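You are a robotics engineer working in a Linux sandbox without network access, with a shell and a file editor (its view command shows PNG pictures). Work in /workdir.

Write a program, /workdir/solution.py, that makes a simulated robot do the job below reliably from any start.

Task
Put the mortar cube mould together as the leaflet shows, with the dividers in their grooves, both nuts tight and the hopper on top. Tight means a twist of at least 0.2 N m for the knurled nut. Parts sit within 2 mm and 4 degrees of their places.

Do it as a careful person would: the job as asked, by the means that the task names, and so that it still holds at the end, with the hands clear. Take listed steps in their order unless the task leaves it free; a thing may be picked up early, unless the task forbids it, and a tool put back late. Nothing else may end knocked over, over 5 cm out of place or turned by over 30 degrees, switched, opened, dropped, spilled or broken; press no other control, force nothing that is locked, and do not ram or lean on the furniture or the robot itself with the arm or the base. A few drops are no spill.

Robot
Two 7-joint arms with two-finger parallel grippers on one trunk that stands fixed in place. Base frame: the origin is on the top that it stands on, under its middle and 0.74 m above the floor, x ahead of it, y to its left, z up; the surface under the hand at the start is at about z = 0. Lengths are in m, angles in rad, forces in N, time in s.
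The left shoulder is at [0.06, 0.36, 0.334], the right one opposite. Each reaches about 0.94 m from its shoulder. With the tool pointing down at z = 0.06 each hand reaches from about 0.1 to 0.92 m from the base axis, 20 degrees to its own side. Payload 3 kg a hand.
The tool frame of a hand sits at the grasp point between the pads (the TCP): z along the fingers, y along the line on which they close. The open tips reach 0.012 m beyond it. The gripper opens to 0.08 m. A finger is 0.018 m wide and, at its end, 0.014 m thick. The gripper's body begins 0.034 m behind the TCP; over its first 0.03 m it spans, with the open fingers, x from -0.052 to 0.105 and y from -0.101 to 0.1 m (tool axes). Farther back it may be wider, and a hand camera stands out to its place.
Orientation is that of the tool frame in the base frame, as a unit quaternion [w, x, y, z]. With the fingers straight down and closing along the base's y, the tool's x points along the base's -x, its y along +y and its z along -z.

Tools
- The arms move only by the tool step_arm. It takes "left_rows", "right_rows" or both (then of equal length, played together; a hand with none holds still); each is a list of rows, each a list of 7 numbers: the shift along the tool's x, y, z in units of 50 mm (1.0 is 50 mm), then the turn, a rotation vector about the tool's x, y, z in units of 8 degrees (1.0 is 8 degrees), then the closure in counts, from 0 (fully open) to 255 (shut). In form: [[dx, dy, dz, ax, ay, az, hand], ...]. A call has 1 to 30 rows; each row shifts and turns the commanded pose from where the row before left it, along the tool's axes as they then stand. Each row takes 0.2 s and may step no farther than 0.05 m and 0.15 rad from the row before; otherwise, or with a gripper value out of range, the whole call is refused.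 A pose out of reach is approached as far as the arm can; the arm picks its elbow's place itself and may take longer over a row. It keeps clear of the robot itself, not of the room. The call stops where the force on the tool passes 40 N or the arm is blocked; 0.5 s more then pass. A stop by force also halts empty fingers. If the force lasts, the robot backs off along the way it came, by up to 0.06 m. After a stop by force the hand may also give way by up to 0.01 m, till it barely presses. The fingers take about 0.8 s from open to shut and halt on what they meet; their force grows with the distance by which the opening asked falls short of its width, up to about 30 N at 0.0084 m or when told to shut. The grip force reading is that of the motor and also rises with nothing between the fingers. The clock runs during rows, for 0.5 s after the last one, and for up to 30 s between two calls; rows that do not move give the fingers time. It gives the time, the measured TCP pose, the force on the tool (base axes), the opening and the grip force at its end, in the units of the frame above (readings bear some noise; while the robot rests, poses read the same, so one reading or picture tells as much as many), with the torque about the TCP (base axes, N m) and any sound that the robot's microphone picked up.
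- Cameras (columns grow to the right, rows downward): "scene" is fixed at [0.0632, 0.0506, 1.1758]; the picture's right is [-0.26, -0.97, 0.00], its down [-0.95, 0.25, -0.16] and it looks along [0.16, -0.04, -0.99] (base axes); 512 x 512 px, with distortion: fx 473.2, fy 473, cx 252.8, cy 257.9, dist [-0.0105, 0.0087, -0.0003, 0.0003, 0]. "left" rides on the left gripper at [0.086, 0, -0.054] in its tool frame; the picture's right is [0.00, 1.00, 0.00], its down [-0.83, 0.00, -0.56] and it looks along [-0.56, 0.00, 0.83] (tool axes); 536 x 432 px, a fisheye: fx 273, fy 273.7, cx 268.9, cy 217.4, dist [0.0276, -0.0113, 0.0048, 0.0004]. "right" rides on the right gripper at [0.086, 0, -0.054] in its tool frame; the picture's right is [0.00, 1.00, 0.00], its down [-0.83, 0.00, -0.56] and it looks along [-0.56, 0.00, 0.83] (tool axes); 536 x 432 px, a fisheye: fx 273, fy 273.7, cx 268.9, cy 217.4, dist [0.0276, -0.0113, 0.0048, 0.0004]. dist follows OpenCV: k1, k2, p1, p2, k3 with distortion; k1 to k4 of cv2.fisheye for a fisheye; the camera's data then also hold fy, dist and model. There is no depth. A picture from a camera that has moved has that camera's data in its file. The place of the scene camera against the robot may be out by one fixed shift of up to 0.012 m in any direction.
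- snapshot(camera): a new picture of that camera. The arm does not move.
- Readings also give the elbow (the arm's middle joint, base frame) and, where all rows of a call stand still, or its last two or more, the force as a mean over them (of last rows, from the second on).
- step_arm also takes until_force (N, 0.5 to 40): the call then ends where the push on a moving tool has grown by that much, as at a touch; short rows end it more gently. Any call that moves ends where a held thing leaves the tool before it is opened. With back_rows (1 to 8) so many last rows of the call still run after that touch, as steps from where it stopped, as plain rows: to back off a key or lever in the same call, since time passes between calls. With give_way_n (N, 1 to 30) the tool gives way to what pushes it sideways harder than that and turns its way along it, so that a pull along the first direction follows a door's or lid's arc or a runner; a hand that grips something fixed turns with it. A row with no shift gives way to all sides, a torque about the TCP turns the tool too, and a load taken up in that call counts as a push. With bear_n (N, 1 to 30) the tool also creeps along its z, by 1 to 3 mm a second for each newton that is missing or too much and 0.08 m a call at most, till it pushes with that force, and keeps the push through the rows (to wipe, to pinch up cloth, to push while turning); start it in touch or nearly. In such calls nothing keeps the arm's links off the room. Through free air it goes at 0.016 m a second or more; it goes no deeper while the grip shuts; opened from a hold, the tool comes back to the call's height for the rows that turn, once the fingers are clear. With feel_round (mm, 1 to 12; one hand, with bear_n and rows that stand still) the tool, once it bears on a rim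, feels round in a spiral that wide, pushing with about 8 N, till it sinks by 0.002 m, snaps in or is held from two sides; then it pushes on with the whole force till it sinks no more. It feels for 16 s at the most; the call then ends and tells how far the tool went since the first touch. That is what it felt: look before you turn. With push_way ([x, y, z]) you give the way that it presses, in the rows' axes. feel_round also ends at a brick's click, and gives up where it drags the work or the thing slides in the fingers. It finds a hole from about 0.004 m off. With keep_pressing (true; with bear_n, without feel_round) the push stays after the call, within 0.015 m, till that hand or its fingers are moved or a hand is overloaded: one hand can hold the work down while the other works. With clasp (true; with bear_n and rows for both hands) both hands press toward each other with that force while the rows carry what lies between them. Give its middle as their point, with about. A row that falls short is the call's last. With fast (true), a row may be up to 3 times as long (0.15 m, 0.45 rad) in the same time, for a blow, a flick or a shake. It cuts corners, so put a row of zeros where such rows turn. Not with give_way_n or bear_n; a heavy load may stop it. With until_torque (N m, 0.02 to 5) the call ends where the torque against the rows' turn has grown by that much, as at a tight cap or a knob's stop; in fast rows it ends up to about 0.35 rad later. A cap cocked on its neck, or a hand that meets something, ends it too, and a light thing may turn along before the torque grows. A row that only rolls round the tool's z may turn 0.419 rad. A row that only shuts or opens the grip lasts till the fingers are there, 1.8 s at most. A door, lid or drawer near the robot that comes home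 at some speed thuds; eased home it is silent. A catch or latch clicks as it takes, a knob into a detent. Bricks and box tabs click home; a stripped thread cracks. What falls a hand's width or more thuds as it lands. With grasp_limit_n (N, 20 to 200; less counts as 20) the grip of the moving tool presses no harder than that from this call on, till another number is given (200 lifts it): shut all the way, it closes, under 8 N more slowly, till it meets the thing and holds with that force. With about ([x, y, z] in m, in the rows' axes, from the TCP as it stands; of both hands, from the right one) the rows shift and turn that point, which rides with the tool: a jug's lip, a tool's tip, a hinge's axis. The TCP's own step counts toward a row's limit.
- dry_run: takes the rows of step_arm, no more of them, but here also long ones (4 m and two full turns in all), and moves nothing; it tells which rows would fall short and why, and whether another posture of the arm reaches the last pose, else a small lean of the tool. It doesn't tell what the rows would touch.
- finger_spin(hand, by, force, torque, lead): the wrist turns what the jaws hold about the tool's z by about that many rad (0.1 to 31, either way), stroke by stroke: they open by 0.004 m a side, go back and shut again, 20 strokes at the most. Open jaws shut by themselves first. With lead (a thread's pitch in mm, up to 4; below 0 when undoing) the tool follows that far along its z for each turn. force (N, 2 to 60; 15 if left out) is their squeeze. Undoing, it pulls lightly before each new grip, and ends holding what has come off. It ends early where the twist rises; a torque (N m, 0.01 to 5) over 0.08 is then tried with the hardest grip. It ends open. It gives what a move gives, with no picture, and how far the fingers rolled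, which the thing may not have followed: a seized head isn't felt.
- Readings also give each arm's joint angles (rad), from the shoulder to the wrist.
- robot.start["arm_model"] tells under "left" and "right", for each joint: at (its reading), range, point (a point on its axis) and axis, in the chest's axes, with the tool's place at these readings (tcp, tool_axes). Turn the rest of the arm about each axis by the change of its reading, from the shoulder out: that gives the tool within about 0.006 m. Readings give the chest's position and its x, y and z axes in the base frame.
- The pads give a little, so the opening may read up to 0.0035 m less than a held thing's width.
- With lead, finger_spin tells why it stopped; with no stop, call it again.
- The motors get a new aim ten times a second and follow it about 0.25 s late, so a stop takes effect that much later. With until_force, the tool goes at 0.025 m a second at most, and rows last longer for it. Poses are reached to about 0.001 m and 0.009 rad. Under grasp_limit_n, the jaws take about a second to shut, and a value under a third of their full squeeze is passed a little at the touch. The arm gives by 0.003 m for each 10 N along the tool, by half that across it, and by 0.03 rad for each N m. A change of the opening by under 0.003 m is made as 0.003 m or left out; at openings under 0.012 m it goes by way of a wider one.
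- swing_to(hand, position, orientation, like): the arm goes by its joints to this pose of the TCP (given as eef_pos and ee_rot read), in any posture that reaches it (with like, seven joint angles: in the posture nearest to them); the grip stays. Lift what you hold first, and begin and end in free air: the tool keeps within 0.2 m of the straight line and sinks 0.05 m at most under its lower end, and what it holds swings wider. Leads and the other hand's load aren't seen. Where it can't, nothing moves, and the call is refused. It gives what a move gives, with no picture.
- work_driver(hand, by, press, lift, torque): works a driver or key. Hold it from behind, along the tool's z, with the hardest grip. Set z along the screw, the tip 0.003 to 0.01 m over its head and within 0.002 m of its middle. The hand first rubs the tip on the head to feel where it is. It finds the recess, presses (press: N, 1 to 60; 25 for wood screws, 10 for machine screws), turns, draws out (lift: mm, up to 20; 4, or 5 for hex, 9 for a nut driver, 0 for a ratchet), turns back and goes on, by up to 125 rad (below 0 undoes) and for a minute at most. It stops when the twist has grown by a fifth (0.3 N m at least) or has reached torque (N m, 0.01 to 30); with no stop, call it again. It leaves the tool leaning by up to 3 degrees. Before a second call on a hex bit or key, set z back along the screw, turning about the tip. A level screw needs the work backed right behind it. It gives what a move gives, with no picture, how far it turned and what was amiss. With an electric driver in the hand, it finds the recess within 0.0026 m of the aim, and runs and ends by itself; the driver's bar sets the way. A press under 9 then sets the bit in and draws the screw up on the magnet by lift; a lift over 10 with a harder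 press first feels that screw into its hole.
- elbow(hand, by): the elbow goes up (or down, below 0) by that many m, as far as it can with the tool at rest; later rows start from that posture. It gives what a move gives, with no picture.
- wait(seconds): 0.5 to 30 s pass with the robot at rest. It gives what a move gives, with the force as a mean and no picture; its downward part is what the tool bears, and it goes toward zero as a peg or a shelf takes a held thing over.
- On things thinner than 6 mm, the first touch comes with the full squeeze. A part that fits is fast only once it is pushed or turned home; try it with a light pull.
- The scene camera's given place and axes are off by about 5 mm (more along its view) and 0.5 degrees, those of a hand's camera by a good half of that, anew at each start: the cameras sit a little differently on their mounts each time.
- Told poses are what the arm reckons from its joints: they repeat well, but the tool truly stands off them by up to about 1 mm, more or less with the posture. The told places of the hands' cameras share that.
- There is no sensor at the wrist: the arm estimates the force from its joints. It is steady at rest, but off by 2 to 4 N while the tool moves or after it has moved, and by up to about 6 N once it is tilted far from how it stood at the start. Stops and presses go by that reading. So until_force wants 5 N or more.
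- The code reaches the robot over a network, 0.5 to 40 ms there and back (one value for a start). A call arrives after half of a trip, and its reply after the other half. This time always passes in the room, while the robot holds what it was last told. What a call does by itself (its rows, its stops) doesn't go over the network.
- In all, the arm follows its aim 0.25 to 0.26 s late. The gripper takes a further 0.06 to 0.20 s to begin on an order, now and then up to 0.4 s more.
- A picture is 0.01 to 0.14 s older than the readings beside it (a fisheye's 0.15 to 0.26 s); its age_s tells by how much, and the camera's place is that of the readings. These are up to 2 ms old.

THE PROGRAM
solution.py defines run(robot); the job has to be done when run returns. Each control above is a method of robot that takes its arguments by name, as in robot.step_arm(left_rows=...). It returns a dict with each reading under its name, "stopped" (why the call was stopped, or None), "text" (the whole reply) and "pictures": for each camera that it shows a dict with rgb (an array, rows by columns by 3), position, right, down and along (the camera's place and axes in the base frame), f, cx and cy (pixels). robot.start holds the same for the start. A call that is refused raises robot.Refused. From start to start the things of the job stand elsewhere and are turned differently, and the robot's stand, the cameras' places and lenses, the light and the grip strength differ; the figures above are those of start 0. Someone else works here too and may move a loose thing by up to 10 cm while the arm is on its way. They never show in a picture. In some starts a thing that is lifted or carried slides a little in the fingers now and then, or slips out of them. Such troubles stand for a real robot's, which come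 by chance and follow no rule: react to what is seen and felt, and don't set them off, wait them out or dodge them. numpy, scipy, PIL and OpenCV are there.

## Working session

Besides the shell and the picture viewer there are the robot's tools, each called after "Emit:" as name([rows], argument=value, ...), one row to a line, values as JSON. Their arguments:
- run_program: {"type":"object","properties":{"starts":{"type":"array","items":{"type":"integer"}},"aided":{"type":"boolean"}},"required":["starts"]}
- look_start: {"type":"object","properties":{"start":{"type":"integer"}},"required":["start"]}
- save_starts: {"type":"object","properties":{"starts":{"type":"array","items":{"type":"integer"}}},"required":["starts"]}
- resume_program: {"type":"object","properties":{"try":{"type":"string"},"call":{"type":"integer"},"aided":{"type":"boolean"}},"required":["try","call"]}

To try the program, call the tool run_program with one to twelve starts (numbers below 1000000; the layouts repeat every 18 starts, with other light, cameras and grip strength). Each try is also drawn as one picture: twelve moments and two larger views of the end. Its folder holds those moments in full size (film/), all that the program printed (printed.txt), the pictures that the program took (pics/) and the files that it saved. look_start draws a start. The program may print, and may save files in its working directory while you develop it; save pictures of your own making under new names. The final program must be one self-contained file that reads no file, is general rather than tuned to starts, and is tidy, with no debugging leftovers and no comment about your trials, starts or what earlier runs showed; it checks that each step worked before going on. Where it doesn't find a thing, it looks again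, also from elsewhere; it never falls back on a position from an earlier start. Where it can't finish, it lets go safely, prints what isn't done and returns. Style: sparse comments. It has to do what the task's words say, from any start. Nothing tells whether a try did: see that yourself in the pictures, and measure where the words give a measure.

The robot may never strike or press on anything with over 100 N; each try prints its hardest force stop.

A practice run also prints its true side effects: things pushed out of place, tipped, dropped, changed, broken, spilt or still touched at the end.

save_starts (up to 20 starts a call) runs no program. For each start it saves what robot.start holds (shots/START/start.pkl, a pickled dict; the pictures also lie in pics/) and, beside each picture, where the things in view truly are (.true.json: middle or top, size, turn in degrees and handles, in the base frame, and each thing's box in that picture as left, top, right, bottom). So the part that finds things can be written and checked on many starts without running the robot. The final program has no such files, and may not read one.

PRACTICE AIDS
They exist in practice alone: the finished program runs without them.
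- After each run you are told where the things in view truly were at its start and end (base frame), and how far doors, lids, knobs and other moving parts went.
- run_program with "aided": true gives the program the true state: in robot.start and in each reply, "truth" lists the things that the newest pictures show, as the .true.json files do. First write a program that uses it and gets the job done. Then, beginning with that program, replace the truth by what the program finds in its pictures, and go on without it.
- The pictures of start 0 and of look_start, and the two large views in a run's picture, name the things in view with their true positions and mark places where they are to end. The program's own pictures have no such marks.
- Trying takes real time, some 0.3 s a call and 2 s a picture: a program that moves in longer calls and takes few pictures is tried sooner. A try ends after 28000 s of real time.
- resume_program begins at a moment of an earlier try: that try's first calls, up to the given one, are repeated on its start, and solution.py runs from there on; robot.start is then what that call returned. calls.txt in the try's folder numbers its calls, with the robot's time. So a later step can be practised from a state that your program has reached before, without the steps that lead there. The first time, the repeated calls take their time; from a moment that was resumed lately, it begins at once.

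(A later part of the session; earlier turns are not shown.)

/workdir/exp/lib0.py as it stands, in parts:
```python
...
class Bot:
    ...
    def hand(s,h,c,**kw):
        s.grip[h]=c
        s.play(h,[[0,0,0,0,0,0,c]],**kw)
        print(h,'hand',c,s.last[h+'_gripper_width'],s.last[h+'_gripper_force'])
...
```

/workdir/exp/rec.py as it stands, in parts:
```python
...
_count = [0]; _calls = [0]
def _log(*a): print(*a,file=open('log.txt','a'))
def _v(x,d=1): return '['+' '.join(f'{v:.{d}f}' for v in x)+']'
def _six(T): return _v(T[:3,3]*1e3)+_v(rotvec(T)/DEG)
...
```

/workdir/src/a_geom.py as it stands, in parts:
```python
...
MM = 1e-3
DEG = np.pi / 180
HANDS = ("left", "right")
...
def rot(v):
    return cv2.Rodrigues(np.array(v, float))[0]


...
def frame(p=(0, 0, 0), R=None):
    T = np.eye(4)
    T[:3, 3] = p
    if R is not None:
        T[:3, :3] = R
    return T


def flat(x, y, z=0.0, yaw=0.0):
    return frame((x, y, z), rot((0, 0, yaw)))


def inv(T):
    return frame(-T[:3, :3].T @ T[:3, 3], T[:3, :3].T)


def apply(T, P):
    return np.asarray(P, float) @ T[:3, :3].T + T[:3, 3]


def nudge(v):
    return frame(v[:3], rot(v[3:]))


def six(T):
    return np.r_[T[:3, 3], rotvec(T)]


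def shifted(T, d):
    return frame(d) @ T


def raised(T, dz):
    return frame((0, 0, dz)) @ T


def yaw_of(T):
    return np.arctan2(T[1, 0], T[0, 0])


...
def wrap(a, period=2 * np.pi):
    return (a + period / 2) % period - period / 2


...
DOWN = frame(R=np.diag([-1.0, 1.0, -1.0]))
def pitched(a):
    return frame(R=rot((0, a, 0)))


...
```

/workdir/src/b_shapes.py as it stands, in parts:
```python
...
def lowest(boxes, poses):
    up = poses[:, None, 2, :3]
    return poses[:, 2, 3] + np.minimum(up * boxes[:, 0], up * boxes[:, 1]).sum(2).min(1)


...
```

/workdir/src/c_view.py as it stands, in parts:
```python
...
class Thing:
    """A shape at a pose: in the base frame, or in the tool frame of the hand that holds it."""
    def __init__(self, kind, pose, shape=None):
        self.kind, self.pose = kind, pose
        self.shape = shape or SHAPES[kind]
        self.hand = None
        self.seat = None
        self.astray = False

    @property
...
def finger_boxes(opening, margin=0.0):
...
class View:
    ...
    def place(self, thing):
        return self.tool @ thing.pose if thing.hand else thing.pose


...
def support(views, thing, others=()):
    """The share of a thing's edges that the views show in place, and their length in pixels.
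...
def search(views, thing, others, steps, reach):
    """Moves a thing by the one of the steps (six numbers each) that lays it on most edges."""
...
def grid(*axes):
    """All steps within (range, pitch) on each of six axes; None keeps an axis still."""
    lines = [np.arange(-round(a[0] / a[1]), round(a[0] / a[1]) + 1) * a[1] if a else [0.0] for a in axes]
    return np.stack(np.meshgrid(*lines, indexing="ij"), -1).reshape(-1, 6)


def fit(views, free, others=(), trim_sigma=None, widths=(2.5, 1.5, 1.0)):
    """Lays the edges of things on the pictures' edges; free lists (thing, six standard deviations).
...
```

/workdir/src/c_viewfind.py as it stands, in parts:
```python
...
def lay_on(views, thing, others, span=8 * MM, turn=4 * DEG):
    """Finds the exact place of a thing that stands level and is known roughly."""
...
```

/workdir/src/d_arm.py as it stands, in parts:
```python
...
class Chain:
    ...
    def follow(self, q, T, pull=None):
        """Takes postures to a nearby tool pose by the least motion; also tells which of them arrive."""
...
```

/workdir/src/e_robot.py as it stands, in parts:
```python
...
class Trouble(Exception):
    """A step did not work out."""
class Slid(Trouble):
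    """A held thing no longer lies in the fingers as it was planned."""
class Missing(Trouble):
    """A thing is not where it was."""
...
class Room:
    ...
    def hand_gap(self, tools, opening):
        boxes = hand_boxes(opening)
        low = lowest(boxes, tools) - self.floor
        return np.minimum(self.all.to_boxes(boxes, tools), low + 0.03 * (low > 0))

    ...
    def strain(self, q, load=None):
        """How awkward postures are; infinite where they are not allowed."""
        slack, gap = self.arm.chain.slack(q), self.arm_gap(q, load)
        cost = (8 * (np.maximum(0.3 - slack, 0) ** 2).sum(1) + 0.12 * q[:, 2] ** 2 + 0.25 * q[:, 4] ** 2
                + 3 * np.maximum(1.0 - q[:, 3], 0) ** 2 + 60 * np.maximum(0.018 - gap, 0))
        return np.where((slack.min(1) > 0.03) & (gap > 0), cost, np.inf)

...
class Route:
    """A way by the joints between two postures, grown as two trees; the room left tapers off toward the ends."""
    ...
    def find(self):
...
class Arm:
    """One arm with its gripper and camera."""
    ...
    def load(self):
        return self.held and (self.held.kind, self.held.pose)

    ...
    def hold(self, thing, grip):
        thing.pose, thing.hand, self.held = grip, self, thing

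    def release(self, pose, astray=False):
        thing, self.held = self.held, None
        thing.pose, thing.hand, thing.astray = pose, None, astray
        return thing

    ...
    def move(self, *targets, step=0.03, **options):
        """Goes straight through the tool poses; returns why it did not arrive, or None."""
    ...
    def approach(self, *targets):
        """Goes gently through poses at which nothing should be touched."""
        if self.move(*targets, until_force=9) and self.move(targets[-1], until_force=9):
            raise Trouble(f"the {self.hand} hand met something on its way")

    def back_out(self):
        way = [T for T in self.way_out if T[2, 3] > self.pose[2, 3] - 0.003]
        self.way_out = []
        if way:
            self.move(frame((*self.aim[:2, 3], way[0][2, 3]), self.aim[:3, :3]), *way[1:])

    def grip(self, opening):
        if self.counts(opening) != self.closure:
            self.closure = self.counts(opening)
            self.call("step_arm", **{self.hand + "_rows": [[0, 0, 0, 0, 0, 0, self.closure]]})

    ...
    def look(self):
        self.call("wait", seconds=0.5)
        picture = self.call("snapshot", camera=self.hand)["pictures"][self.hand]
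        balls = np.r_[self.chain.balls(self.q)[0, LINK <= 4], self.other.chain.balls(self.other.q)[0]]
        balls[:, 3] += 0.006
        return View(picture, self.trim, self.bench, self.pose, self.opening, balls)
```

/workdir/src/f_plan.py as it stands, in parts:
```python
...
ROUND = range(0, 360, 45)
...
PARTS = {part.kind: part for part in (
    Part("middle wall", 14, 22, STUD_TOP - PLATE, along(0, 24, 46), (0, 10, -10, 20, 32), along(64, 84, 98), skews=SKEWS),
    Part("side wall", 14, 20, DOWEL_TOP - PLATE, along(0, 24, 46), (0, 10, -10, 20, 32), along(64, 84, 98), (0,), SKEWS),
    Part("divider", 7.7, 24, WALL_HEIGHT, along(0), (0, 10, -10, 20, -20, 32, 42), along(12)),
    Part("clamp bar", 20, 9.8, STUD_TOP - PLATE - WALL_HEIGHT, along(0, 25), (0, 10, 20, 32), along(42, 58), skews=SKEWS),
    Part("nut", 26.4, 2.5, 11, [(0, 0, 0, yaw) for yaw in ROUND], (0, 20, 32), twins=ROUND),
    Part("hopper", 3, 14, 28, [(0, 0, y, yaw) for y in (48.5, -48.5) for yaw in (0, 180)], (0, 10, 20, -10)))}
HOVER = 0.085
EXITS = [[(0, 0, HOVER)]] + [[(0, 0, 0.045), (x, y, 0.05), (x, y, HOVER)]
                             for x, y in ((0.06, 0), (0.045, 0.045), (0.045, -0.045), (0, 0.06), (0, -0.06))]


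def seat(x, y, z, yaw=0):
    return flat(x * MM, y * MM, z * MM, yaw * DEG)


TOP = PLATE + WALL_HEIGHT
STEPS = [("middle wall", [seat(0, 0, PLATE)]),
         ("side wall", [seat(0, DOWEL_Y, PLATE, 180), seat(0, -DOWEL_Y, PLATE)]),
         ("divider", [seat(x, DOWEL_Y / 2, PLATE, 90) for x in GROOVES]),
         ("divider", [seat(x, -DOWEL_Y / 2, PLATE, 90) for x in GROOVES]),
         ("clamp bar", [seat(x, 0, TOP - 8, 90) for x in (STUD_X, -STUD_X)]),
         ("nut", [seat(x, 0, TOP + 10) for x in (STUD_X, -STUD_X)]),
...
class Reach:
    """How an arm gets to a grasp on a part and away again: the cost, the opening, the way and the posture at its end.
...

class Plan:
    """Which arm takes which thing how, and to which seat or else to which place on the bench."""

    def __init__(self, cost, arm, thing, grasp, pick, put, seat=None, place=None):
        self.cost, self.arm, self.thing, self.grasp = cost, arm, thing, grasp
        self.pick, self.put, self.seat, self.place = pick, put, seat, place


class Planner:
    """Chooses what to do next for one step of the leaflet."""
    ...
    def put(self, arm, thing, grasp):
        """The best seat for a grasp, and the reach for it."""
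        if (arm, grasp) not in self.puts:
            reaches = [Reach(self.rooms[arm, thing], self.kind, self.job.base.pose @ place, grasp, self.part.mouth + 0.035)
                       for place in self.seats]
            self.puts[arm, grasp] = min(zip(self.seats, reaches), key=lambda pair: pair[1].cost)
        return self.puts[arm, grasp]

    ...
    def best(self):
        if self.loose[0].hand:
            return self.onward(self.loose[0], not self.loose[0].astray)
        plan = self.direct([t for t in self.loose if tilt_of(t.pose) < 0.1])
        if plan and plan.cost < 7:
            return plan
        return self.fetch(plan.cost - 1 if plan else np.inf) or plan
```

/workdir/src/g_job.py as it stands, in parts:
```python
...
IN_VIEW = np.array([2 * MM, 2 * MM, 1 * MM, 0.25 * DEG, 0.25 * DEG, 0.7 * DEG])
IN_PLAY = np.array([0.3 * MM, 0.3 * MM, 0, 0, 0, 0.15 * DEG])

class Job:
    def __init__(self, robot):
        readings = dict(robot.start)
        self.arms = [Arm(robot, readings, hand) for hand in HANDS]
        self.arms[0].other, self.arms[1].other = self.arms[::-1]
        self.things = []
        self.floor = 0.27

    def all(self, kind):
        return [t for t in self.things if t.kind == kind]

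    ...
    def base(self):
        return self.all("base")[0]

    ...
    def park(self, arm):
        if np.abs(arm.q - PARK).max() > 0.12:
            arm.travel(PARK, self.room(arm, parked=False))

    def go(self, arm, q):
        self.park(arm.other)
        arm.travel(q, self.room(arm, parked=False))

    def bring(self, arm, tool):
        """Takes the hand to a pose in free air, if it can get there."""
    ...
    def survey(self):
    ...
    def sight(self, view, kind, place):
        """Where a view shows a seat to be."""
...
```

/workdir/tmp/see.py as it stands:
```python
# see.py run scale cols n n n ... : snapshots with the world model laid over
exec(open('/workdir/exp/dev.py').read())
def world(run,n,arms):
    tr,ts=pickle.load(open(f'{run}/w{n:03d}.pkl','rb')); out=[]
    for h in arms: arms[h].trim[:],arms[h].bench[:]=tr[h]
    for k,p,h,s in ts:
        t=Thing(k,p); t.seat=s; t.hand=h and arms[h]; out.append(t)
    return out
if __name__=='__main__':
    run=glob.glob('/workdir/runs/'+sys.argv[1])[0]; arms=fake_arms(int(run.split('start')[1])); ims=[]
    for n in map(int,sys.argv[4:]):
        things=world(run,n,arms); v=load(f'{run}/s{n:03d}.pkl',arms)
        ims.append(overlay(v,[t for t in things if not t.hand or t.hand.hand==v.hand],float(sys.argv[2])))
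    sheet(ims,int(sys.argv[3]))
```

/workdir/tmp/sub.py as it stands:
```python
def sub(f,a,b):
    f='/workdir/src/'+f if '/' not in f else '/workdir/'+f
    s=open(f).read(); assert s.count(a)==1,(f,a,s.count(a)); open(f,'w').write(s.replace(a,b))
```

```bash
cd /workdir && grep -h "until_force=9" runs/010_*/log.txt runs/009*/log.txt | wc -l; grep  "until_force=9" runs/010_*/log.txt runs/009*/log.txt | grep touch | cut -c1-170; echo; grep  "until_force=7" runs/010_*/log.txt | grep touch | cut -c1-170; echo;  grep -h "until_force=15" runs/010_start23/log.txt | cut -c1-170
```

```text
212
runs/010_start19/log.txt:c79 112s step_arm l n=2 until_force=9 p=[479.6 176.0 35.8] F=[-1.3 0.1 -2.6] Tz=0.08 w=0.0138 | stopped in row 2 (left hand): touch
runs/010_start21/log.txt:c470 538s step_arm r n=2 until_force=9 p=[238.7 119.0 24.7] F=[-0.1 1.5 -1.0] Tz=-0.05 w=0.0196 | stopped in row 2 (right hand): touch
runs/010_start22/log.txt:c185 250s step_arm r n=1 until_force=9 p=[351.4 237.1 96.2] F=[0.3 -1.8 0.3] Tz=0.07 w=0.0075 | stopped in row 1 (right hand): touch
runs/010_start26/log.txt:c77 110s step_arm l n=2 until_force=9 p=[359.7 335.9 37.3] F=[-0.7 1.2 -0.7] Tz=-0.06 w=0.0138 | stopped in row 2 (left hand): touch
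runs/010_start33/log.txt:c147 196s step_arm l n=2 until_force=9 p=[285.3 645.2 34.7] F=[0.3 -1.2 -3.6] Tz=-0.16 w=0.0139 | stopped in row 2 (left hand): touch

runs/010_start21/log.txt:c178 212s step_arm r n=4 until_force=7 p=[433.3 -26.5 90.5] F=[-0.7 0.0 -1.3] Tz=0.02 w=0.0075 | stopped in row 4 (right hand): touch
runs/010_start22/log.txt:c188 252s step_arm r n=5 until_force=7 p=[351.4 236.8 95.9] F=[0.6 -2.5 1.0] Tz=-0.01 w=0.0075 | stopped in row 3 (right hand): touch
runs/010_start22/log.txt:c194 256s step_arm r n=4 until_force=7 p=[352.9 236.6 96.1] F=[0.7 -2.3 -0.2] Tz=-0.1 w=0.0075 | stopped in row 2 (right hand): touch
runs/010_start22/log.txt:c200 261s step_arm r n=4 until_force=7 p=[352.3 237.6 96.5] F=[1.1 -1.9 -0.9] Tz=-0.03 w=0.0075 | stopped in row 3 (right hand): touch
runs/010_start22/log.txt:c206 265s step_arm r n=4 until_force=7 p=[352.6 239.1 96.3] F=[0.4 -0.7 -0.3] Tz=-0.04 w=0.0075 | stopped in row 4 (right hand): touch
runs/010_start22/log.txt:c212 269s step_arm r n=4 until_force=7 p=[351.7 236.8 95.3] F=[0.2 -2.7 -1.9] Tz=0.03 w=0.0075 | stopped in row 3 (right hand): touch
runs/010_start22/log.txt:c218 274s step_arm r n=4 until_force=7 p=[353.3 238.4 96.7] F=[-0.2 -2.4 -0.3] Tz=0.04 w=0.0075 | stopped in row 4 (right hand): touch
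runs/010_start23/log.txt:c215 272s step_arm r n=4 until_force=7 p=[345.0 -45.1 90.0] F=[0.0 -0.7 0.8] Tz=-0.02 w=0.0078 | stopped in row 4 (right hand): touch
runs/010_start23/log.txt:c221 276s step_arm r n=4 until_force=7 p=[345.5 -45.6 90.4] F=[0.1 0.0 1.9] Tz=0.04 w=0.0078 | stopped in row 4 (right hand): touch
runs/010_start23/log.txt:c227 281s step_arm r n=4 until_force=7 p=[345.4 -45.3 90.2] F=[0.5 1.8 0.9] Tz=-0.02 w=0.0078 | stopped in row 4 (right hand): touch
runs/010_start23/log.txt:c425 509s step_arm r n=4 until_force=7 p=[388.5 13.3 93.9] F=[1.3 -0.8 0.3] Tz=0.01 w=0.0078 | stopped in row 4 (right hand): touch
runs/010_start23/log.txt:c431 514s step_arm r n=4 until_force=7 p=[389.7 12.2 94.0] F=[0.6 -0.3 0.8] Tz=0.03 w=0.0078 | stopped in row 4 (right hand): touch
runs/010_start23/log.txt:c437 518s step_arm r n=4 until_force=7 p=[388.9 13.3 93.5] F=[0.4 0.4 0.2] Tz=0.0 w=0.0078 | stopped in row 4 (right hand): touch

c81 110s step_arm l n=13 until_force=15 p=[356.5 30.6 49.0] F=[-1.7 2.3 2.0] Tz=0.07 w=0.0137
c117 153s step_arm r n=3 until_force=15 p=[409.8 42.3 48.1] F=[-2.4 1.3 5.5] Tz=-0.12 w=0.0141
c150 191s step_arm l n=3 until_force=15 p=[303.3 19.9 48.1] F=[-0.9 3.6 8.2] Tz=0.22 w=0.0141
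c181 225s step_arm l n=8 until_force=15 p=[335.5 1.5 51.1] F=[-0.7 2.7 5.1] Tz=0.16 w=0.0078
c234 288s step_arm r n=8 until_force=15 p=[345.0 -45.4 51.0] F=[-1.9 0.3 6.7] Tz=0.05 w=0.0078
c267 332s step_arm l n=8 until_force=15 p=[326.1 47.9 51.1] F=[0.4 -0.4 -2.3] Tz=-0.13 w=0.0078 | stopped in row 8 (left hand): touch
c297 368s step_arm l n=8 until_force=15 p=[316.0 94.9 51.0] F=[0.0 0.6 -0.2] Tz=0.09 w=0.0078 | stopped in row 8 (left hand): touch
c327 397s step_arm l n=8 until_force=15 p=[397.9 -35.7 51.2] F=[-0.6 -1.3 -0.2] Tz=0.13 w=0.0078 | stopped in row 8 (left hand): touch
c361 438s step_arm r n=8 until_force=15 p=[370.2 107.0 51.1] F=[-0.9 -2.9 7.8] Tz=-0.11 w=0.0078
c394 475s step_arm r n=8 until_force=15 p=[378.8 59.9 52.4] F=[-1.5 0.5 6.5] Tz=0.07 w=0.0078
c444 525s step_arm r n=8 until_force=15 p=[387.2 12.1 54.5] F=[1.8 1.5 5.5] Tz=0.09 w=0.0078
c475 560s step_arm r n=5 until_force=15 p=[377.0 -65.3 68.0] F=[-1.6 -1.4 8.3] Tz=-0.03 w=0.0196
c510 600s step_arm l n=5 until_force=15 p=[338.1 126.2 68.6] F=[-0.8 1.9 5.6] Tz=0.27 w=0.0196
```

```bash
cd /workdir && cat > tmp/ed1.py <<'E'
exec(open('tmp/sub.py').read())
sub('e_robot.py','''        if self.move(*targets, until_force=9) and self.move(targets[-1], until_force=9):
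            raise Trouble(f"the {self.hand} hand met something on its way")''','''        stopped = self.move(*targets, until_force=9)
        if stopped:
            raise Trouble(f"the {self.hand} hand did not get through: {stopped}")''')
sub('c_view.py','''        self.astray = False
''','''        self.astray = self.tight = False
''')
sub('f_plan.py','''class Plan:
''','''class Sweep:
    """How far an arm can turn a nut on its stud either way from a posture, with the fingers opened round it."""

    def __init__(self, room, tool, q):
        self.ends = []
        for step in (0.14, -0.14):
            angle, now = 0.0, q
            while abs(angle) < 4:
                T = spun(tool, angle + step)
                now, ok = room.arm.chain.follow(now, T)
                if not (ok[0] and room.strain(now)[0] < 4 and room.hand_gap(T[None], ROUND_NUT)[0] > 0):
                    break
                angle += step
            self.ends.append(angle)
        self.start = min(self.ends[0], max(self.ends[1] + 4, 0))
        self.stroke = min(4, self.start - self.ends[1])


class Plan:
''')
sub('f_plan.py','''HOVER = 0.085
''','''HOVER = 0.085
ROUND_NUT = 0.042
NUT_PROUD = 0.006
''')
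sub('a_geom.py','''def yaw_of(T):''','''def spun(T, angle):
    return frame(T[:3, 3], rot((0, 0, angle)) @ T[:3, :3])


def yaw_of(T):''')
E
python tmp/ed1.py
cat > tmp/tail1.txt <<'E'
    # ------------------------------------------------------------ finding again

    def glances(self, point, distance=0.27):
        """Pictures of a point, first from above and then from all round, by whichever hand gets there."""
        eyes = []
        while True:
            options = []
            for arm, yaw, pitch in itertools.product(self.arms, ROUND, (34, 10, -8)):
                tool = flat(0, 0, 0, yaw * DEG) @ DOWN @ pitched(pitch * DEG)
                eye = point - distance * tool[:3, :3] @ CAMERA_WAY
                tool[:3, 3] = eye - tool[:3, :3] @ CAMERA_PLACE
                stale = sum(np.exp(-np.linalg.norm(eye - old) / 0.1) for old in eyes)
                options.append((8 * stale + (34 - pitch) / 40 + 3 * bool(arm.held) + (arm is not self.busy)
                                + abs(wrap(yaw_of(tool) - yaw_of(arm.pose))) / 3
                                + 8 * max(0, np.linalg.norm(tool[:2, 3] - arm.chain.shoulder[:2]) - 0.65), arm, tool))
            arm = next((arm for cost, arm, tool in sorted(options, key=lambda o: o[0]) if cost < 12 and self.bring(arm, tool)), None)
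            if arm is None:
                return
            view = arm.look()
            eyes.append(view.eye)
            yield view

    def hunt(self, thing):
        """Finds a thing that was moved or has fallen."""
        raise Trouble(f"the {thing.kind} was not found again")

    def recover(self, trouble):
        for arm in self.arms:
            arm.back_out()
        if isinstance(trouble, Missing):
            self.hunt(trouble.thing)
        elif not isinstance(trouble, Slid):
            self.busy.mishaps.append(self.goal)

    # ------------------------------------------------------------ taking

    def confirm(self, view, thing):
        before = thing.pose
        lay_on([view], thing, self.things, 4 * MM, 3 * DEG)
        if support([view], thing, self.things)[0] < FOUND:
            thing.pose = before
            raise Missing(thing)

    def feel(self, view, plan):
        thing = plan.thing
        if feel(view, thing, self.things) < 0.3:
            thing.astray = True
            raise Slid(f"the {thing.kind} has shifted in the fingers")
        change = six(thing.pose @ plan.grasp.held)
        if np.linalg.norm(change[:3]) > 4 * MM or abs(change[4]) > 3 * DEG:
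            raise Slid(f"the {thing.kind} has slid in the fingers")

    def start(self, arm, reach):
        self.busy, self.goal = arm, reach.tool
        self.go(arm, reach.q)
        arm.way_out = [shifted(reach.tool, step) for step in reach.way]

    def take(self, plan):
        arm, thing, grasp, pick = plan.arm, plan.thing, plan.grasp, plan.pick
        self.goal = plan.put.tool
        if not Route(self.room(arm, thing), (pick.q, plan.put.q), grasp.width, (thing.kind, inv(grasp.held))).find():
            self.busy = arm
            raise Trouble(f"no free way for the {thing.kind}")
        self.start(arm, pick)
        arm.grip(pick.opening)
        top = apply(thing.pose, thing.shape.points)[:, 2].max()
        clear = top + 7 * MM - lowest(finger_boxes(pick.opening), pick.tool[None])[0]
        for steps in (pick.way[-2::-1] + [(0, 0, clear)], [(0, 0, 0)]):
            self.confirm(arm.look(), thing)
            arm.approach(*[shifted(thing.pose @ grasp.pose, step) for step in steps])
        self.confirm(arm.look(), thing)
        miss = six(inv(arm.pose) @ thing.pose @ grasp.pose)
        arm.grip(0)
        if not max(grasp.width - 3.5 * MM, 1.5 * MM) < arm.opening < grasp.width + 3 * MM:
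            arm.grip(pick.opening)
            arm.mishaps.append(pick.tool)
            raise Missing(thing, "was missed by the fingers")
        arm.hold(thing, nudge(miss * (1, 0, 1, 0, 1, 0)) @ inv(grasp.held))
        thing.astray = False
        feel(arm.look(), thing, self.things)
        arm.move(*[shifted(arm.aim, step) for step in pick.way])
        arm.way_out = []

    def set_down(self, plan):
        arm, thing = plan.arm, plan.thing
        self.start(arm, plan.put)
        for height in (0.02, -0.004):
            feel(arm.look(), thing, self.things)
            touched = arm.move(raised(plan.place @ inv(thing.pose), height), step=0.01, until_force=9)
            if touched:
                break
        pose = arm.pose @ thing.pose
        self.let_go(plan, flat(*(pose[:2, 3] - plan.place[:2, 3])) @ plan.place)
        self.confirm(arm.look(), thing)

    def let_go(self, plan, pose):
        plan.arm.release(pose)
        plan.arm.grip(plan.put.opening)
        plan.arm.back_out()

    # ------------------------------------------------------------ putting in

E
cat > tmp/tail2.txt <<'E'
    def line_up(self, plan):
        """The tool pose that would seat the held thing."""
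        view = plan.arm.look()
        self.feel(view, plan)
        return self.sight(view, plan.thing.kind, plan.seat) @ inv(plan.thing.pose)

    def put_in(self, plan):
        arm, thing, mouth = plan.arm, plan.thing, PARTS[plan.thing.kind].mouth
        proud = NUT_PROUD * (thing.kind == "nut")
        self.start(arm, plan.put)
        for height in (0.01, 0.003):
            arm.approach(raised(self.line_up(plan), mouth + height))
        for attempt in range(6):
            home = self.line_up(plan)
            arm.move(raised(home, mouth - 0.004), step=0.002, until_force=7)
            if arm.pose[2, 3] - home[2, 3] < mouth - 0.002:
                arm.move(raised(home, proud - 0.003), step=0.005, until_force=12)
            if arm.pose[2, 3] - home[2, 3] < proud + 2 * MM:
                break
            arm.move(raised(home, mouth + 0.003))
        else:
            thing.astray = True
            raise Trouble(f"the {thing.kind} does not go in")
        thing.seat = raised(plan.seat, proud)
        self.let_go(plan, self.base.pose @ thing.seat)
        self.check_seat(arm.look(), thing)

    def check_seat(self, view, thing):
        self.sight(view, None, thing.seat)
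        seen = Thing(thing.kind, thing.pose)
        others = [t for t in self.things if t is not thing]
        fit([view], [(seen, IN_SEAT)], others, widths=(4, 2.5, 1.5, 1))
        self.off = six(inv(thing.pose) @ seen.pose), support([view], seen, others)

    # ------------------------------------------------------------ tightening

    def level(self, view, nut):
        """Finds how high a nut stands on its stud."""
        self.sight(view, None, nut.seat)
        search([view], nut, self.things, grid(None, None, (4 * MM, 0.2 * MM), None, None, None), 16)
        fit([view], [(nut, np.array([0, 0, MM, 0, 0, 0]))], self.things, widths=(1.5, 1))
        nut.seat = inv(self.base.pose) @ nut.pose
        return nut.seat[2, 3]

    def tighten(self, nut):
        options = []
        for arm, grasp in itertools.product(self.arms, PARTS["nut"].grasps):
            if grasp.cost < min([o[0] for o in options], default=np.inf):
                room = self.room(arm, nut)
                reach = Reach(room, "nut", raised(nut.pose, 0.001), grasp, 0.045)
                if np.isfinite(reach.cost):
                    sweep = Sweep(room, reach.tool, arm.chain.follow(reach.q, reach.tool)[0])
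                    far = np.abs(reach.q - arm.q).max()
                    options.append((grasp.cost + reach.cost + 8 / (sweep.stroke + 0.01) - 2 + far / 4, arm, grasp, reach, sweep))
        cost, arm, grasp, reach, sweep = min(options, key=lambda o: o[0], default=(np.inf,) * 5)
        if cost > 40:
            raise Trouble("no way to turn the nut")
        self.start(arm, reach)
        arm.grip(ROUND_NUT)
        angle, stops = 0.0, 0
        for stroke in range(int(60 / sweep.stroke)):
            height = self.level(arm.look(), nut)
            tool = raised(nut.pose, 0.001) @ grasp.pose
            if not stroke:
                arm.approach(tool)
            arm.move(*[spun(tool, a) for a in np.linspace(angle, sweep.start, 4)[1:]])
            arm.grip(0)
            if abs(arm.opening - grasp.width) > 3 * MM:
                arm.grip(ROUND_NUT)
                nut.seat = None
                raise Missing(nut, "is not on its stud")
            angles = np.linspace(sweep.start, sweep.start - sweep.stroke, 4)[1:]
            stopped = arm.move(*[spun(raised(tool, -0.001), a) for a in angles], until_torque=(0.3, 0.4)[stops > 0])
            stops = stops + 1 if "torque" in str(stopped) else 0
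            angle = sweep.start - sweep.stroke / 2 + wrap(yaw_of(arm.aim) - yaw_of(spun(tool, sweep.start - sweep.stroke / 2)))
            arm.grip(ROUND_NUT)
            if stops >= 2 and height < (TOP + 11.2) * MM:
                nut.tight = True
                arm.way_out = [raised(arm.aim, 0.045)]
                return arm.back_out()
        raise Trouble("the nut does not come tight")

    # ------------------------------------------------------------ the leaflet's steps

    def vacant(self, seats):
        taken = [t.seat[:3, 3] for t in self.things if t.seat is not None]
        return [s for s in seats if all(np.linalg.norm(s[:3, 3] - p) > 0.009 for p in taken)]

    def advance(self):
        """Does the next piece of work; tells whether there was any left."""
        for nut in self.all("nut"):
            if nut.seat is not None and not nut.tight:
                self.tighten(nut)
        for kind, seats in STEPS:
            if self.vacant(seats):
                plan = Planner(self, kind, self.vacant(seats)).best()
                if plan is None:
                    raise Trouble(f"no way to move the {kind}")
                if plan.pick:
                    self.take(plan)
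                (self.set_down if plan.seat is None else self.put_in)(plan)
                return True
        return False

    def assemble(self):
        setbacks = 0
        while True:
            try:
                if not self.advance():
                    break
            except Trouble as trouble:
                print(trouble)
                setbacks += 1
                if setbacks > 6:
                    raise
                self.recover(trouble)
        for arm in self.arms:
            self.park(arm)


def run(robot):
    job = Job(robot)
    job.survey()
    job.assemble()
E
cat tmp/head.txt tmp/tail1.txt tmp/mid.txt tmp/tail2.txt > src/g_job.py
cat > tmp/ed1.py <<'E'
exec(open('tmp/sub.py').read())
sub('g_job.py','''IN_PLAY =''','''IN_SEAT = np.array([2 * MM, 2 * MM, 1 * MM, 1 * DEG, 1 * DEG, 1 * DEG])
CAMERA_PLACE, CAMERA_WAY = np.array([0.086, 0, -0.054]), np.array([-0.56, 0, 0.83])
FOUND = 0.45
IN_PLAY =''')
sub('g_job.py','''        self.floor = 0.27
''','''        self.floor = 0.27
        self.busy, self.goal = self.arms[0], np.eye(4)
''')
E
python tmp/ed1.py
cat > exp/rec2.py <<'E'

def _wrap(cls,name,after):
    f=getattr(cls,name)
    def g(self,*a,**k):
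        t0=_tm.process_time()
        try: r=f(self,*a,**k)
        except Trouble as e:
            after(self,repr(e),_tm.process_time()-t0,*a); raise
        after(self,r,_tm.process_time()-t0,*a); return r
    setattr(cls,name,g)
_job=[None]; _grasp=[np.eye(4)]
def _state(job): return ({a.hand:(a.trim.copy(),a.bench.copy()) for a in job.arms},[(t.kind,t.pose,t.hand and t.hand.hand,t.seat,t.astray,t.tight) for t in job.things])
def _restore(job,f):
    tr,ts=_pk.load(open(f,'rb')); job.things=[]; job.floor=0.0
    for a in job.arms: a.trim[:],a.bench[:]=tr[a.hand]
    for k,p,h,s,*more in ts:
        t=Thing(k,p); t.seat=s; job.things.append(t)
        if more: t.astray,t.tight=more
        if h: t.hand=job.arms[HANDS.index(h)]; t.hand.held=t; t.hand.closure=255
def _save(): _pk.dump(_state(_job[0]),open(f'c{_calls[0]}.pkl','wb'))
_init=Job.__init__
def _i(self,robot): _init(self,robot); _job[0]=self
Job.__init__=_i
_look=Arm.look
def _lk(self):
    _pk.dump(_state(_job[0]),open(f'w{_count[0]:03d}.pkl','wb')); return _look(self)
Arm.look=_lk
def _sv(job,r,dt):
    _pk.dump(_state(job),open('survey.pkl','wb'))
    for a in job.arms: _log('# trim',a.hand,_six(a.trim))
    _log('# things',len(job.things),f'cpu {dt:.0f}')
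_wrap(Job,'survey',_sv)
def _pl(pl,p,dt):
    _save()
    if p: _grasp[0]=g=p.grasp.held
    _log(f'## c{_calls[0]} plan',pl.kind,p and f"{p.arm.hand} {p.cost:.1f} from {_v(p.thing.xy*1e3,0)} grasp {_v(g[:2,3]*1e3,0)} pitch {np.arcsin(g[2,0])/DEG:.0f} skew {p.grasp.skew} "+('seat '+_v(p.seat[:2,3]*1e3,0) if p.seat is not None else 'to '+_six(p.place)),f'cpu {dt:.0f}')
_wrap(Planner,'best',_pl)
_wrap(Job,'confirm',lambda job,r,dt,v,t:_log('# confirm',t.kind,r or '',_six(t.pose),_v(support([v],t,job.things),2)))
_feel=feel
def feel(v,t,o):
    r=_feel(v,t,o); _log('# feel',t.kind,_six(t.pose@_grasp[0]),f'{r:.2f}'); return r
_wrap(Job,'sight',lambda job,r,dt,v,k,p:_log('# sight',_v(job.seen[0],2),_six(job.seen[1]),r if isinstance(r,str) else 'seat off '+_six(inv(job.seen[1]@p)@r)))
_wrap(Job,'line_up',lambda job,r,dt,p:_log('# part in seat frame',r if isinstance(r,str) else _six(inv(r@p.thing.pose)@p.arm.pose@p.thing.pose)))
_wrap(Job,'check_seat',lambda job,r,dt,v,t:_log('## seated',t.kind,r or '',_v(job.off[0][:3]*1e3),_v(job.off[0][3:]/DEG),_v(job.off[1],2)))
_wrap(Job,'level',lambda job,r,dt,v,t:_log('# level',r if isinstance(r,str) else f'{r*1e3:.1f}',_v(support([v],t,job.things),2)))
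_wrap(Job,'tighten',lambda job,r,dt,t:(_save(),_log(f'## c{_calls[0]} tighten',r,f'cpu {dt:.0f}')))
_recover=Job.recover
def _rc(job,e):
    _save(); _log(f'## c{_calls[0]} TROUBLE',repr(e)); return _recover(job,e)
Job.recover=_rc
_run=run
def _guard(f,*a):
    try: f(*a)
    except Exception as e:
        _log('!! '+_tb.format_exc()); print('FAILED',repr(e))
    _save(); _log(f'## c{_calls[0]} end')
def run(robot): _guard(_run,robot)
E
cat > exp/res.py <<'E'

def run(robot):
    job=Job(robot); _restore(job,'/workdir/runs/RESUME.pkl'); _guard(job.assemble)
E
cat > res.sh <<'E'
#!/bin/sh
# res.sh 010_start21/c505 [extra.py]
cd /workdir; sed "s#RESUME#$1#" exp/res.py > tmp/res_.py; shift; ./mk.sh tmp/res_.py "$@"
E
chmod +x res.sh; sed -i 's/for k,p,h,s in ts:/for k,p,h,s,*_ in ts:/' tmp/see.py; ls runs/010_start21/c*.pkl | tail -3; ./res.sh 010_start21/c505
```

```text
runs/010_start21/c505.pkl
runs/010_start21/c56.pkl
runs/010_start21/c90.pkl
```

Emit:
resume_program(try="010_start21", call=505)

```text
start 21: the program ran to its end; ended at 796 s after 106 calls; force stops 0; side effects: none; picture: runs/014_start21/film.png
truly, at the start (base frame, m): mould base middle [0.455, 0.046, 0.038], turned 93.0 degrees; mould middle wall middle [0.209, 0.142, 0.02], turned 168.0 degrees; mould side wall middle [0.285, 0.359, 0.02], turned -91.0 degrees; mould side wall middle [0.164, -0.063, 0.02], turned 64.0 degrees; mould divider middle [0.352, 0.374, 0.026], turned -95.0 degrees; mould divider middle [0.349, 0.336, 0.026], turned -95.0 degrees; mould divider middle [0.346, 0.299, 0.026], turned -95.0 degrees; mould divider middle [0.343, 0.261, 0.026], turned -95.0 degrees; clamp bar middle [0.482, 0.277, 0.009], turned -35.0 degrees; mould divider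 middle [0.313, -0.185, 0.026], turned -97.0 degrees; mould divider middle [0.309, -0.223, 0.026], turned -97.0 degrees; mould divider middle [0.304, -0.26, 0.026], turned -97.0 degrees; mould divider middle [0.3, -0.298, 0.026], turned -97.0 degrees; clamp bar middle [0.179, 0.279, 0.009], turned -21.0 degrees; filling hopper middle [0.482, -0.314, 0.02], turned -82.0 degrees; knurled nut middle [0.613, 0.275, 0.009], turned 37.0 degrees
truly, at the end (base frame, m): mould base middle [0.455, 0.046, 0.038], turned 93.0 degrees; mould middle wall middle [0.455, 0.046, 0.035], turned -87.0 degrees; mould side wall middle [0.401, 0.043, 0.035], turned -87.0 degrees; mould side wall middle [0.509, 0.049, 0.035], turned 93.0 degrees; mould divider middle [0.481, 0.071, 0.035], turned -87.0 degrees; mould divider middle [0.484, 0.023, 0.035], turned 94.0 degrees; mould divider middle [0.478, 0.119, 0.035], turned 93.0 degrees; mould divider middle [0.432, -0.028, 0.035], turned -87.0 degrees; clamp bar middle [0.45, 0.143, 0.056], turned -87.0 degrees; mould divider middle [0.427, 0.068, 0.035], turned -87.0 degrees; mould divider middle [0.424, 0.116, 0.035], turned 93.0 degrees; mould divider middle [0.43, 0.02, 0.035], turned 93.0 degrees; mould divider middle [0.486, -0.025, 0.035], turned -86.0 degrees; clamp bar middle [0.461, -0.052, 0.056], turned 93.0 degrees; filling hopper middle [0.482, -0.314, 0.02], turned -82.0 degrees; knurled nut middle [0.613, 0.275, 0.009], turned 37.0 degrees
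FAILED IndexError('list index out of range')
```

```bash
cd /workdir && cut -c1-200 runs/014_start21/log.txt | grep -v "^snap\| wait \|^# sight" | head -100
```

```text
## c0 plan nut left 0.0 from [493 458] grasp [0 0] pitch 0 skew 0 seat [-98 0] cpu 0
c1 579s swing_to r n=0  p=[328.4 -544.6 617.1] F=[-0.1 1.6 -2.3] Tz=-0.02 w=0.0417 J=[-0.56 -0.60 -0.03 1.90 -0.02 1.84 -0.58] dq=0.04
c2 581s swing_to l n=0  p=[503.6 550.7 357.7] F=[1.3 0.1 1.1] Tz=-0.13 w=0.0416 J=[-0.38 -0.21 -0.03 2.24 -0.01 1.11 -1.03] dq=0.01
c3 583s swing_to l n=0  p=[493.0 458.6 99.5] F=[1.0 0.6 2.1] Tz=-0.26 w=0.0416 J=[-0.26 0.17 0.04 2.58 -0.02 0.38 -1.46] dq=0.06
c4 585s step_arm l n=1  p=[492.8 457.3 99.4] F=[0.7 0.3 1.6] Tz=-0.31 w=0.0476
# confirm nut  [493.4 456.7 0.0][0.0 0.0 -72.0] [0.76 206.02]
c7 589s step_arm l n=3 until_force=9 p=[493.2 456.9 35.5] F=[1.3 0.2 0.8] Tz=-0.16 w=0.0476
# confirm nut  [493.8 456.6 0.0][0.0 0.0 -72.0] [0.65 286.48]
c10 591s step_arm l n=1 until_force=9 p=[493.5 456.6 14.6] F=[0.6 1.1 0.8] Tz=-0.23 w=0.0476
# confirm nut  [494.1 456.7 0.0][0.0 0.0 -72.0] [0.72 317.31]
c13 593s step_arm l n=1  p=[493.3 456.6 14.5] F=[0.3 0.9 1.0] Tz=-0.23 w=0.0261
# feel nut [-0.0 0.4 -0.1][0.0 -0.2 0.0] 0.91
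c16 595s step_arm l n=3  p=[493.1 456.4 99.7] F=[0.2 0.9 -1.5] Tz=-0.41 w=0.0261
c17 599s swing_to l n=0  p=[460.0 -53.2 126.1] F=[1.2 -0.1 -0.4] Tz=-0.41 w=0.0261 J=[0.79 0.39 0.01 2.13 0.00 0.62 0.85] dq=0.02
# feel nut [0.1 0.1 -0.1][0.1 -0.2 0.0] 0.80
# part in seat frame [-0.4 -0.0 46.5][-0.3 -0.0 -0.0]
c20 602s step_arm l n=1 until_force=9 p=[459.7 -53.1 100.1] F=[0.6 -0.3 0.6] Tz=-0.19 w=0.0261
# feel nut [0.3 0.2 -0.1][0.1 -0.3 0.0] 0.77
# part in seat frame [-0.2 -0.2 21.0][-0.3 -0.1 -0.1]
c23 604s step_arm l n=1 until_force=9 p=[459.5 -53.3 93.4] F=[0.4 0.3 1.1] Tz=-0.15 w=0.0261
# feel nut [0.3 0.3 -0.0][0.1 -0.3 0.0] 0.83
# part in seat frame [-0.8 -0.1 14.2][0.1 -0.2 -0.1]
c26 607s step_arm l n=4 until_force=7 p=[459.6 -52.8 85.8] F=[-0.2 0.0 2.4] Tz=-0.12 w=0.0261 | stopped in row 4 (left hand): touch
c27 608s step_arm l n=1 until_force=12 p=[459.6 -52.8 85.8] F=[-0.3 0.2 2.6] Tz=-0.13 w=0.0261 | stopped in row 1 (left hand): touch
c28 609s step_arm l n=1  p=[459.8 -53.8 85.8] F=[-0.3 0.3 1.9] Tz=-0.13 w=0.0471
c29 610s step_arm l n=2  p=[459.6 -53.0 125.3] F=[1.4 -0.2 0.4] Tz=-0.45 w=0.0471
## seated nut  [0.2 0.7 0.0] [0.1 -0.0 0.0] [0.76 258.08]
c32 612s step_arm l n=1  p=[460.2 -53.0 125.3] F=[1.5 0.0 0.4] Tz=-0.42 w=0.0421
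# level 71.0 [0.57 257.58]
c35 615s step_arm l n=2 until_force=9 p=[460.4 -53.2 86.4] F=[0.4 1.5 0.7] Tz=-0.1 w=0.0421
c36 616s step_arm l n=3  p=[460.3 -53.3 86.7] F=[0.6 1.4 0.7] Tz=-0.1 w=0.0421
c37 617s step_arm l n=1  p=[460.4 -52.8 86.6] F=[0.7 3.6 0.7] Tz=-0.16 w=0.0261
c38 624s step_arm l n=30 until_torque=0.3 p=[459.4 -51.8 86.1] F=[-3.5 5.0 3.9] Tz=-0.21 w=0.0261
c39 625s step_arm l n=1  p=[459.4 -51.9 86.1] F=[1.2 -0.1 0.3] Tz=-0.22 w=0.0421
# level 71.5 [0.69 323.85]
c42 633s step_arm l n=30  p=[460.0 -54.3 87.7] F=[1.5 1.2 -0.1] Tz=-0.11 w=0.0421
c43 634s step_arm l n=1  p=[461.2 -52.3 87.3] F=[2.4 5.5 0.6] Tz=-0.15 w=0.0256
c44 641s step_arm l n=30 until_torque=0.3 p=[458.9 -51.6 87.2] F=[-9.1 12.7 7.7] Tz=-0.27 w=0.0256
c45 642s step_arm l n=1  p=[458.9 -51.6 87.2] F=[-0.8 0.8 0.8] Tz=-0.25 w=0.0416
# level 70.9 [0.73 326.86]
c48 650s step_arm l n=30  p=[460.2 -54.2 85.7] F=[0.6 -0.6 0.4] Tz=-0.34 w=0.0416
c49 651s step_arm l n=1  p=[460.8 -52.6 86.6] F=[0.8 3.5 1.9] Tz=-0.15 w=0.0261
c50 658s step_arm l n=30 until_torque=0.3 p=[459.1 -51.7 86.4] F=[-6.3 11.2 5.8] Tz=-0.24 w=0.026
c51 659s step_arm l n=1  p=[459.0 -51.7 86.4] F=[0.8 0.1 0.2] Tz=-0.26 w=0.042
# level 70.3 [0.72 329.74]
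c54 667s step_arm l n=30  p=[460.4 -54.7 85.3] F=[0.9 1.5 -0.5] Tz=-0.27 w=0.042
c55 668s step_arm l n=1  p=[460.6 -52.5 85.0] F=[0.7 6.0 0.6] Tz=-0.34 w=0.0263
c56 678s step_arm l n=30 until_torque=0.3 p=[458.7 -52.8 84.8] F=[-1.1 0.5 0.3] Tz=-0.06 w=0.0261 | stopped in row 25 (left hand): the torque grew by the amount asked; the commanded pose is now the me
c57 678s step_arm l n=1  p=[458.7 -52.7 84.8] F=[-0.1 -0.1 0.1] Tz=-0.04 w=0.0421
# level 69.1 [0.85 320.11]
c60 685s step_arm l n=24  p=[459.8 -53.3 84.8] F=[1.1 0.2 -0.8] Tz=-0.43 w=0.0421
c61 686s step_arm l n=1  p=[460.0 -52.6 84.7] F=[0.2 2.4 -0.4] Tz=-0.46 w=0.0263
c62 689s step_arm l n=30 until_torque=0.4 p=[459.8 -52.9 84.6] F=[-0.2 -0.5 1.3] Tz=-0.09 w=0.0263 | stopped in row 8 (left hand): the torque grew by the amount asked; the commanded pose is now the me
c63 690s step_arm l n=1  p=[459.9 -52.9 84.6] F=[0.1 -0.6 1.3] Tz=-0.09 w=0.0423
# level 68.3 [0.87 318.95]
c66 693s step_arm l n=9  p=[460.7 -53.2 83.7] F=[0.6 0.0 0.9] Tz=-0.3 w=0.0423
c67 694s step_arm l n=1  p=[459.9 -52.6 83.4] F=[0.0 2.1 1.2] Tz=-0.2 w=0.0263
c68 701s step_arm l n=30 until_torque=0.4 p=[459.6 -52.4 83.1] F=[-2.3 4.9 1.0] Tz=-0.36 w=0.0263
c69 702s step_arm l n=1  p=[459.6 -52.5 83.1] F=[-0.3 0.9 0.4] Tz=-0.38 w=0.0423
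# level 69.1 [0.65 324.13]
c72 710s step_arm l n=30  p=[459.9 -54.1 85.2] F=[0.5 -0.5 0.0] Tz=-0.35 w=0.0423
c73 711s step_arm l n=1  p=[460.0 -52.7 84.8] F=[-1.7 4.5 2.3] Tz=-0.27 w=0.0255
c74 718s step_arm l n=30 until_torque=0.3 p=[459.6 -52.4 84.6] F=[-2.6 7.7 5.1] Tz=-0.28 w=0.0255
c75 720s step_arm l n=1  p=[459.6 -52.4 84.6] F=[1.4 0.6 1.0] Tz=-0.26 w=0.0415
# level 68.4 [0.76 327.16]
c78 727s step_arm l n=30  p=[460.7 -54.5 83.6] F=[-0.1 1.1 -0.3] Tz=-0.12 w=0.0415
c79 728s step_arm l n=1  p=[459.8 -52.7 83.2] F=[-0.2 5.2 0.6] Tz=-0.26 w=0.0263
c80 735s step_arm l n=30 until_torque=0.3 p=[459.7 -52.5 82.9] F=[-3.9 5.9 1.5] Tz=-0.16 w=0.0263
c81 736s step_arm l n=1  p=[459.7 -52.5 82.9] F=[-0.9 0.0 0.4] Tz=-0.18 w=0.0423
# level 67.9 [0.65 335.35]
c84 744s step_arm l n=30  p=[460.0 -53.7 82.0] F=[0.6 0.4 1.4] Tz=-0.24 w=0.0423
c85 746s step_arm l n=1  p=[459.7 -52.7 82.9] F=[-0.9 4.2 3.9] Tz=-0.36 w=0.0263
c86 755s step_arm l n=30 until_torque=0.3 p=[459.7 -52.5 82.6] F=[-2.2 7.7 5.3] Tz=-0.27 w=0.0261
c87 757s step_arm l n=1  p=[459.7 -52.5 82.6] F=[1.3 0.6 1.1] Tz=-0.26 w=0.0421
# level 67.4 [0.75 324.71]
c90 764s step_arm l n=30  p=[459.9 -54.5 82.4] F=[-0.2 0.8 1.1] Tz=-0.32 w=0.0421
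c91 765s step_arm l n=1  p=[460.1 -52.7 82.0] F=[-2.2 6.1 1.2] Tz=-0.21 w=0.0257
c92 773s step_arm l n=30 until_torque=0.3 p=[459.7 -52.4 81.8] F=[-2.3 6.4 2.5] Tz=-0.23 w=0.0257
c93 774s step_arm l n=1  p=[459.7 -52.3 81.8] F=[1.0 0.0 0.9] Tz=-0.23 w=0.0417
# level 66.4 [0.74 328.33]
c96 782s step_arm l n=30  p=[460.0 -54.4 81.8] F=[1.6 0.4 0.8] Tz=-0.19 w=0.0417
c97 783s step_arm l n=1  p=[459.9 -52.5 81.4] F=[0.9 4.6 1.7] Tz=-0.28 w=0.0263
c98 787s step_arm l n=30 until_torque=0.3 p=[459.8 -53.5 81.4] F=[0.0 -0.1 0.9] Tz=-0.28 w=0.0263 | stopped in row 12 (left hand): the torque grew by the amount asked; the commanded pose is now the me
c99 788s step_arm l n=1  p=[459.8 -53.5 81.4] F=[0.5 0.0 0.3] Tz=-0.11 w=0.0423
# level 65.0 [0.83 319.15]
c102 792s step_arm l n=12  p=[459.9 -53.3 80.9] F=[-0.8 0.4 0.2] Tz=-0.29 w=0.0423
c103 793s step_arm l n=1  p=[459.8 -52.9 80.8] F=[-0.4 0.6 0.2] Tz=-0.15 w=0.0263
c104 794s step_arm l n=30 until_torque=0.4 p=[459.7 -53.1 80.8] F=[0.4 -0.2 0.1] Tz=-0.32 w=0.0257 | stopped in row 3 (left hand): the torque grew by the amount asked; the commanded pose is now the me
c105 795s step_arm l n=1  p=[459.8 -53.0 80.8] F=[0.4 -0.2 0.1] Tz=-0.17 w=0.0417
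c106 796s step_arm l n=2  p=[459.4 -52.8 125.4] F=[0.5 0.1 -0.9] Tz=-0.19 w=0.0417
## c106 tighten None cpu 2
!! Traceback (most recent call last):
  File "solution.py", line 2002, in _guard
    try: f(*a)
         ~^^^^
  File "solution.py", line 1902, in assemble
    if not self.advance():
           ~~~~~~~~~~~~^^
  File "solution.py", line 1889, in advance
    plan = Planner(self, kind, self.vacant(seats)).best()
```

```bash
cd /workdir && python - <<'E'
import pickle,numpy as np,glob
for r in sorted(glob.glob('runs/010_start*')):
    try: tr,ts=pickle.load(open(r+'/survey.pkl','rb'))
    except Exception as e: print(r,e); continue
    print(r,len(ts),[(k,np.round(p[:2,3]*1e3).tolist()) for k,p,*_ in ts if k in('nut','leaflet')])
E
cat tmp/top.py | head -30; ls runs/010_start21 | head -20 | tr '\n' ' '
```

```text
runs/010_start18 20 [('leaflet', [578.0, 19.0]), ('nut', [568.0, 339.0]), ('nut', [573.0, 429.0])]
runs/010_start19 20 [('leaflet', [545.0, 6.0]), ('nut', [374.0, 232.0]), ('nut', [473.0, -35.0])]
runs/010_start21 19 [('leaflet', [566.0, 8.0]), ('nut', [493.0, 458.0])]
runs/010_start22 20 [('leaflet', [465.0, 347.0]), ('nut', [181.0, 704.0]), ('nut', [429.0, 597.0])]
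runs/010_start23 20 [('leaflet', [565.0, 78.0]), ('nut', [352.0, 394.0]), ('nut', [456.0, 201.0])]
runs/010_start26 20 [('leaflet', [542.0, 138.0]), ('nut', [444.0, 327.0]), ('nut', [409.0, 371.0])]
runs/010_start33 20 [('leaflet', [553.0, 147.0]), ('nut', [173.0, 244.0]), ('nut', [488.0, 651.0])]
runs/010_start34 19 [('leaflet', [579.0, -23.0]), ('nut', [278.0, 335.0]), ('nut', [563.0, 529.0])]
exec(open('/workdir/exp/t_plan.py').read().split("if __name__")[0])
S=260
def top(things,title=''):
    im=np.full((int(.95*S),int(1.5*S),3),255,np.uint8)
    def draw(boxes,T,c,fill=False):
        for b in boxes:
            P=apply(T,[(b[0,0],b[0,1],0),(b[1,0],b[0,1],0),(b[1,0],b[1,1],0),(b[0,0],b[1,1],0)])
            uv=np.rint(np.c_[.75-P[:,1],.8-P[:,0]]*S*8).astype(np.int32)
            (cv2.fillPoly(im,[uv],c,cv2.LINE_AA,3) if fill else cv2.polylines(im,[uv],True,c,1,cv2.LINE_AA,3))
    for t in things: draw(t.shape.extent(),t.pose,{'middle wall':(0,0,0),'side wall':(200,0,200),'base':(0,150,0),'leaflet':(200,200,0),'clamp bar':(0,0,255),'hopper':(255,0,0)}.get(t.kind,(0,160,200)),'wall' in t.kind)
    draw(MAST[:3],np.eye(4),(128,)*3)
    for y in(.36,-.36): draw(PEDESTAL,flat(.06,y),(128,)*3)
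    cv2.putText(im,title,(4,14),0,.5,(0,0,0)); im[:,-1]=im[-1]=0
    return im
if __name__=='__main__':
    sheet([top(scene(int(n)),n) for n in sys.argv[1:]],4)
c122.pkl c153.pkl c191.pkl c225.pkl c255.pkl c285.pkl c317.pkl c350.pkl c381.pkl c411.pkl c445.pkl c474.pkl c505.pkl c56.pkl c90.pkl calls.txt film film.png log.txt pics 
```

```bash
cd /workdir && export OMP_NUM_THREADS=1; python tmp/see.py 010_start21 1 4 8 9 10 11 12 13 14 15
```

```text
(no output)
```

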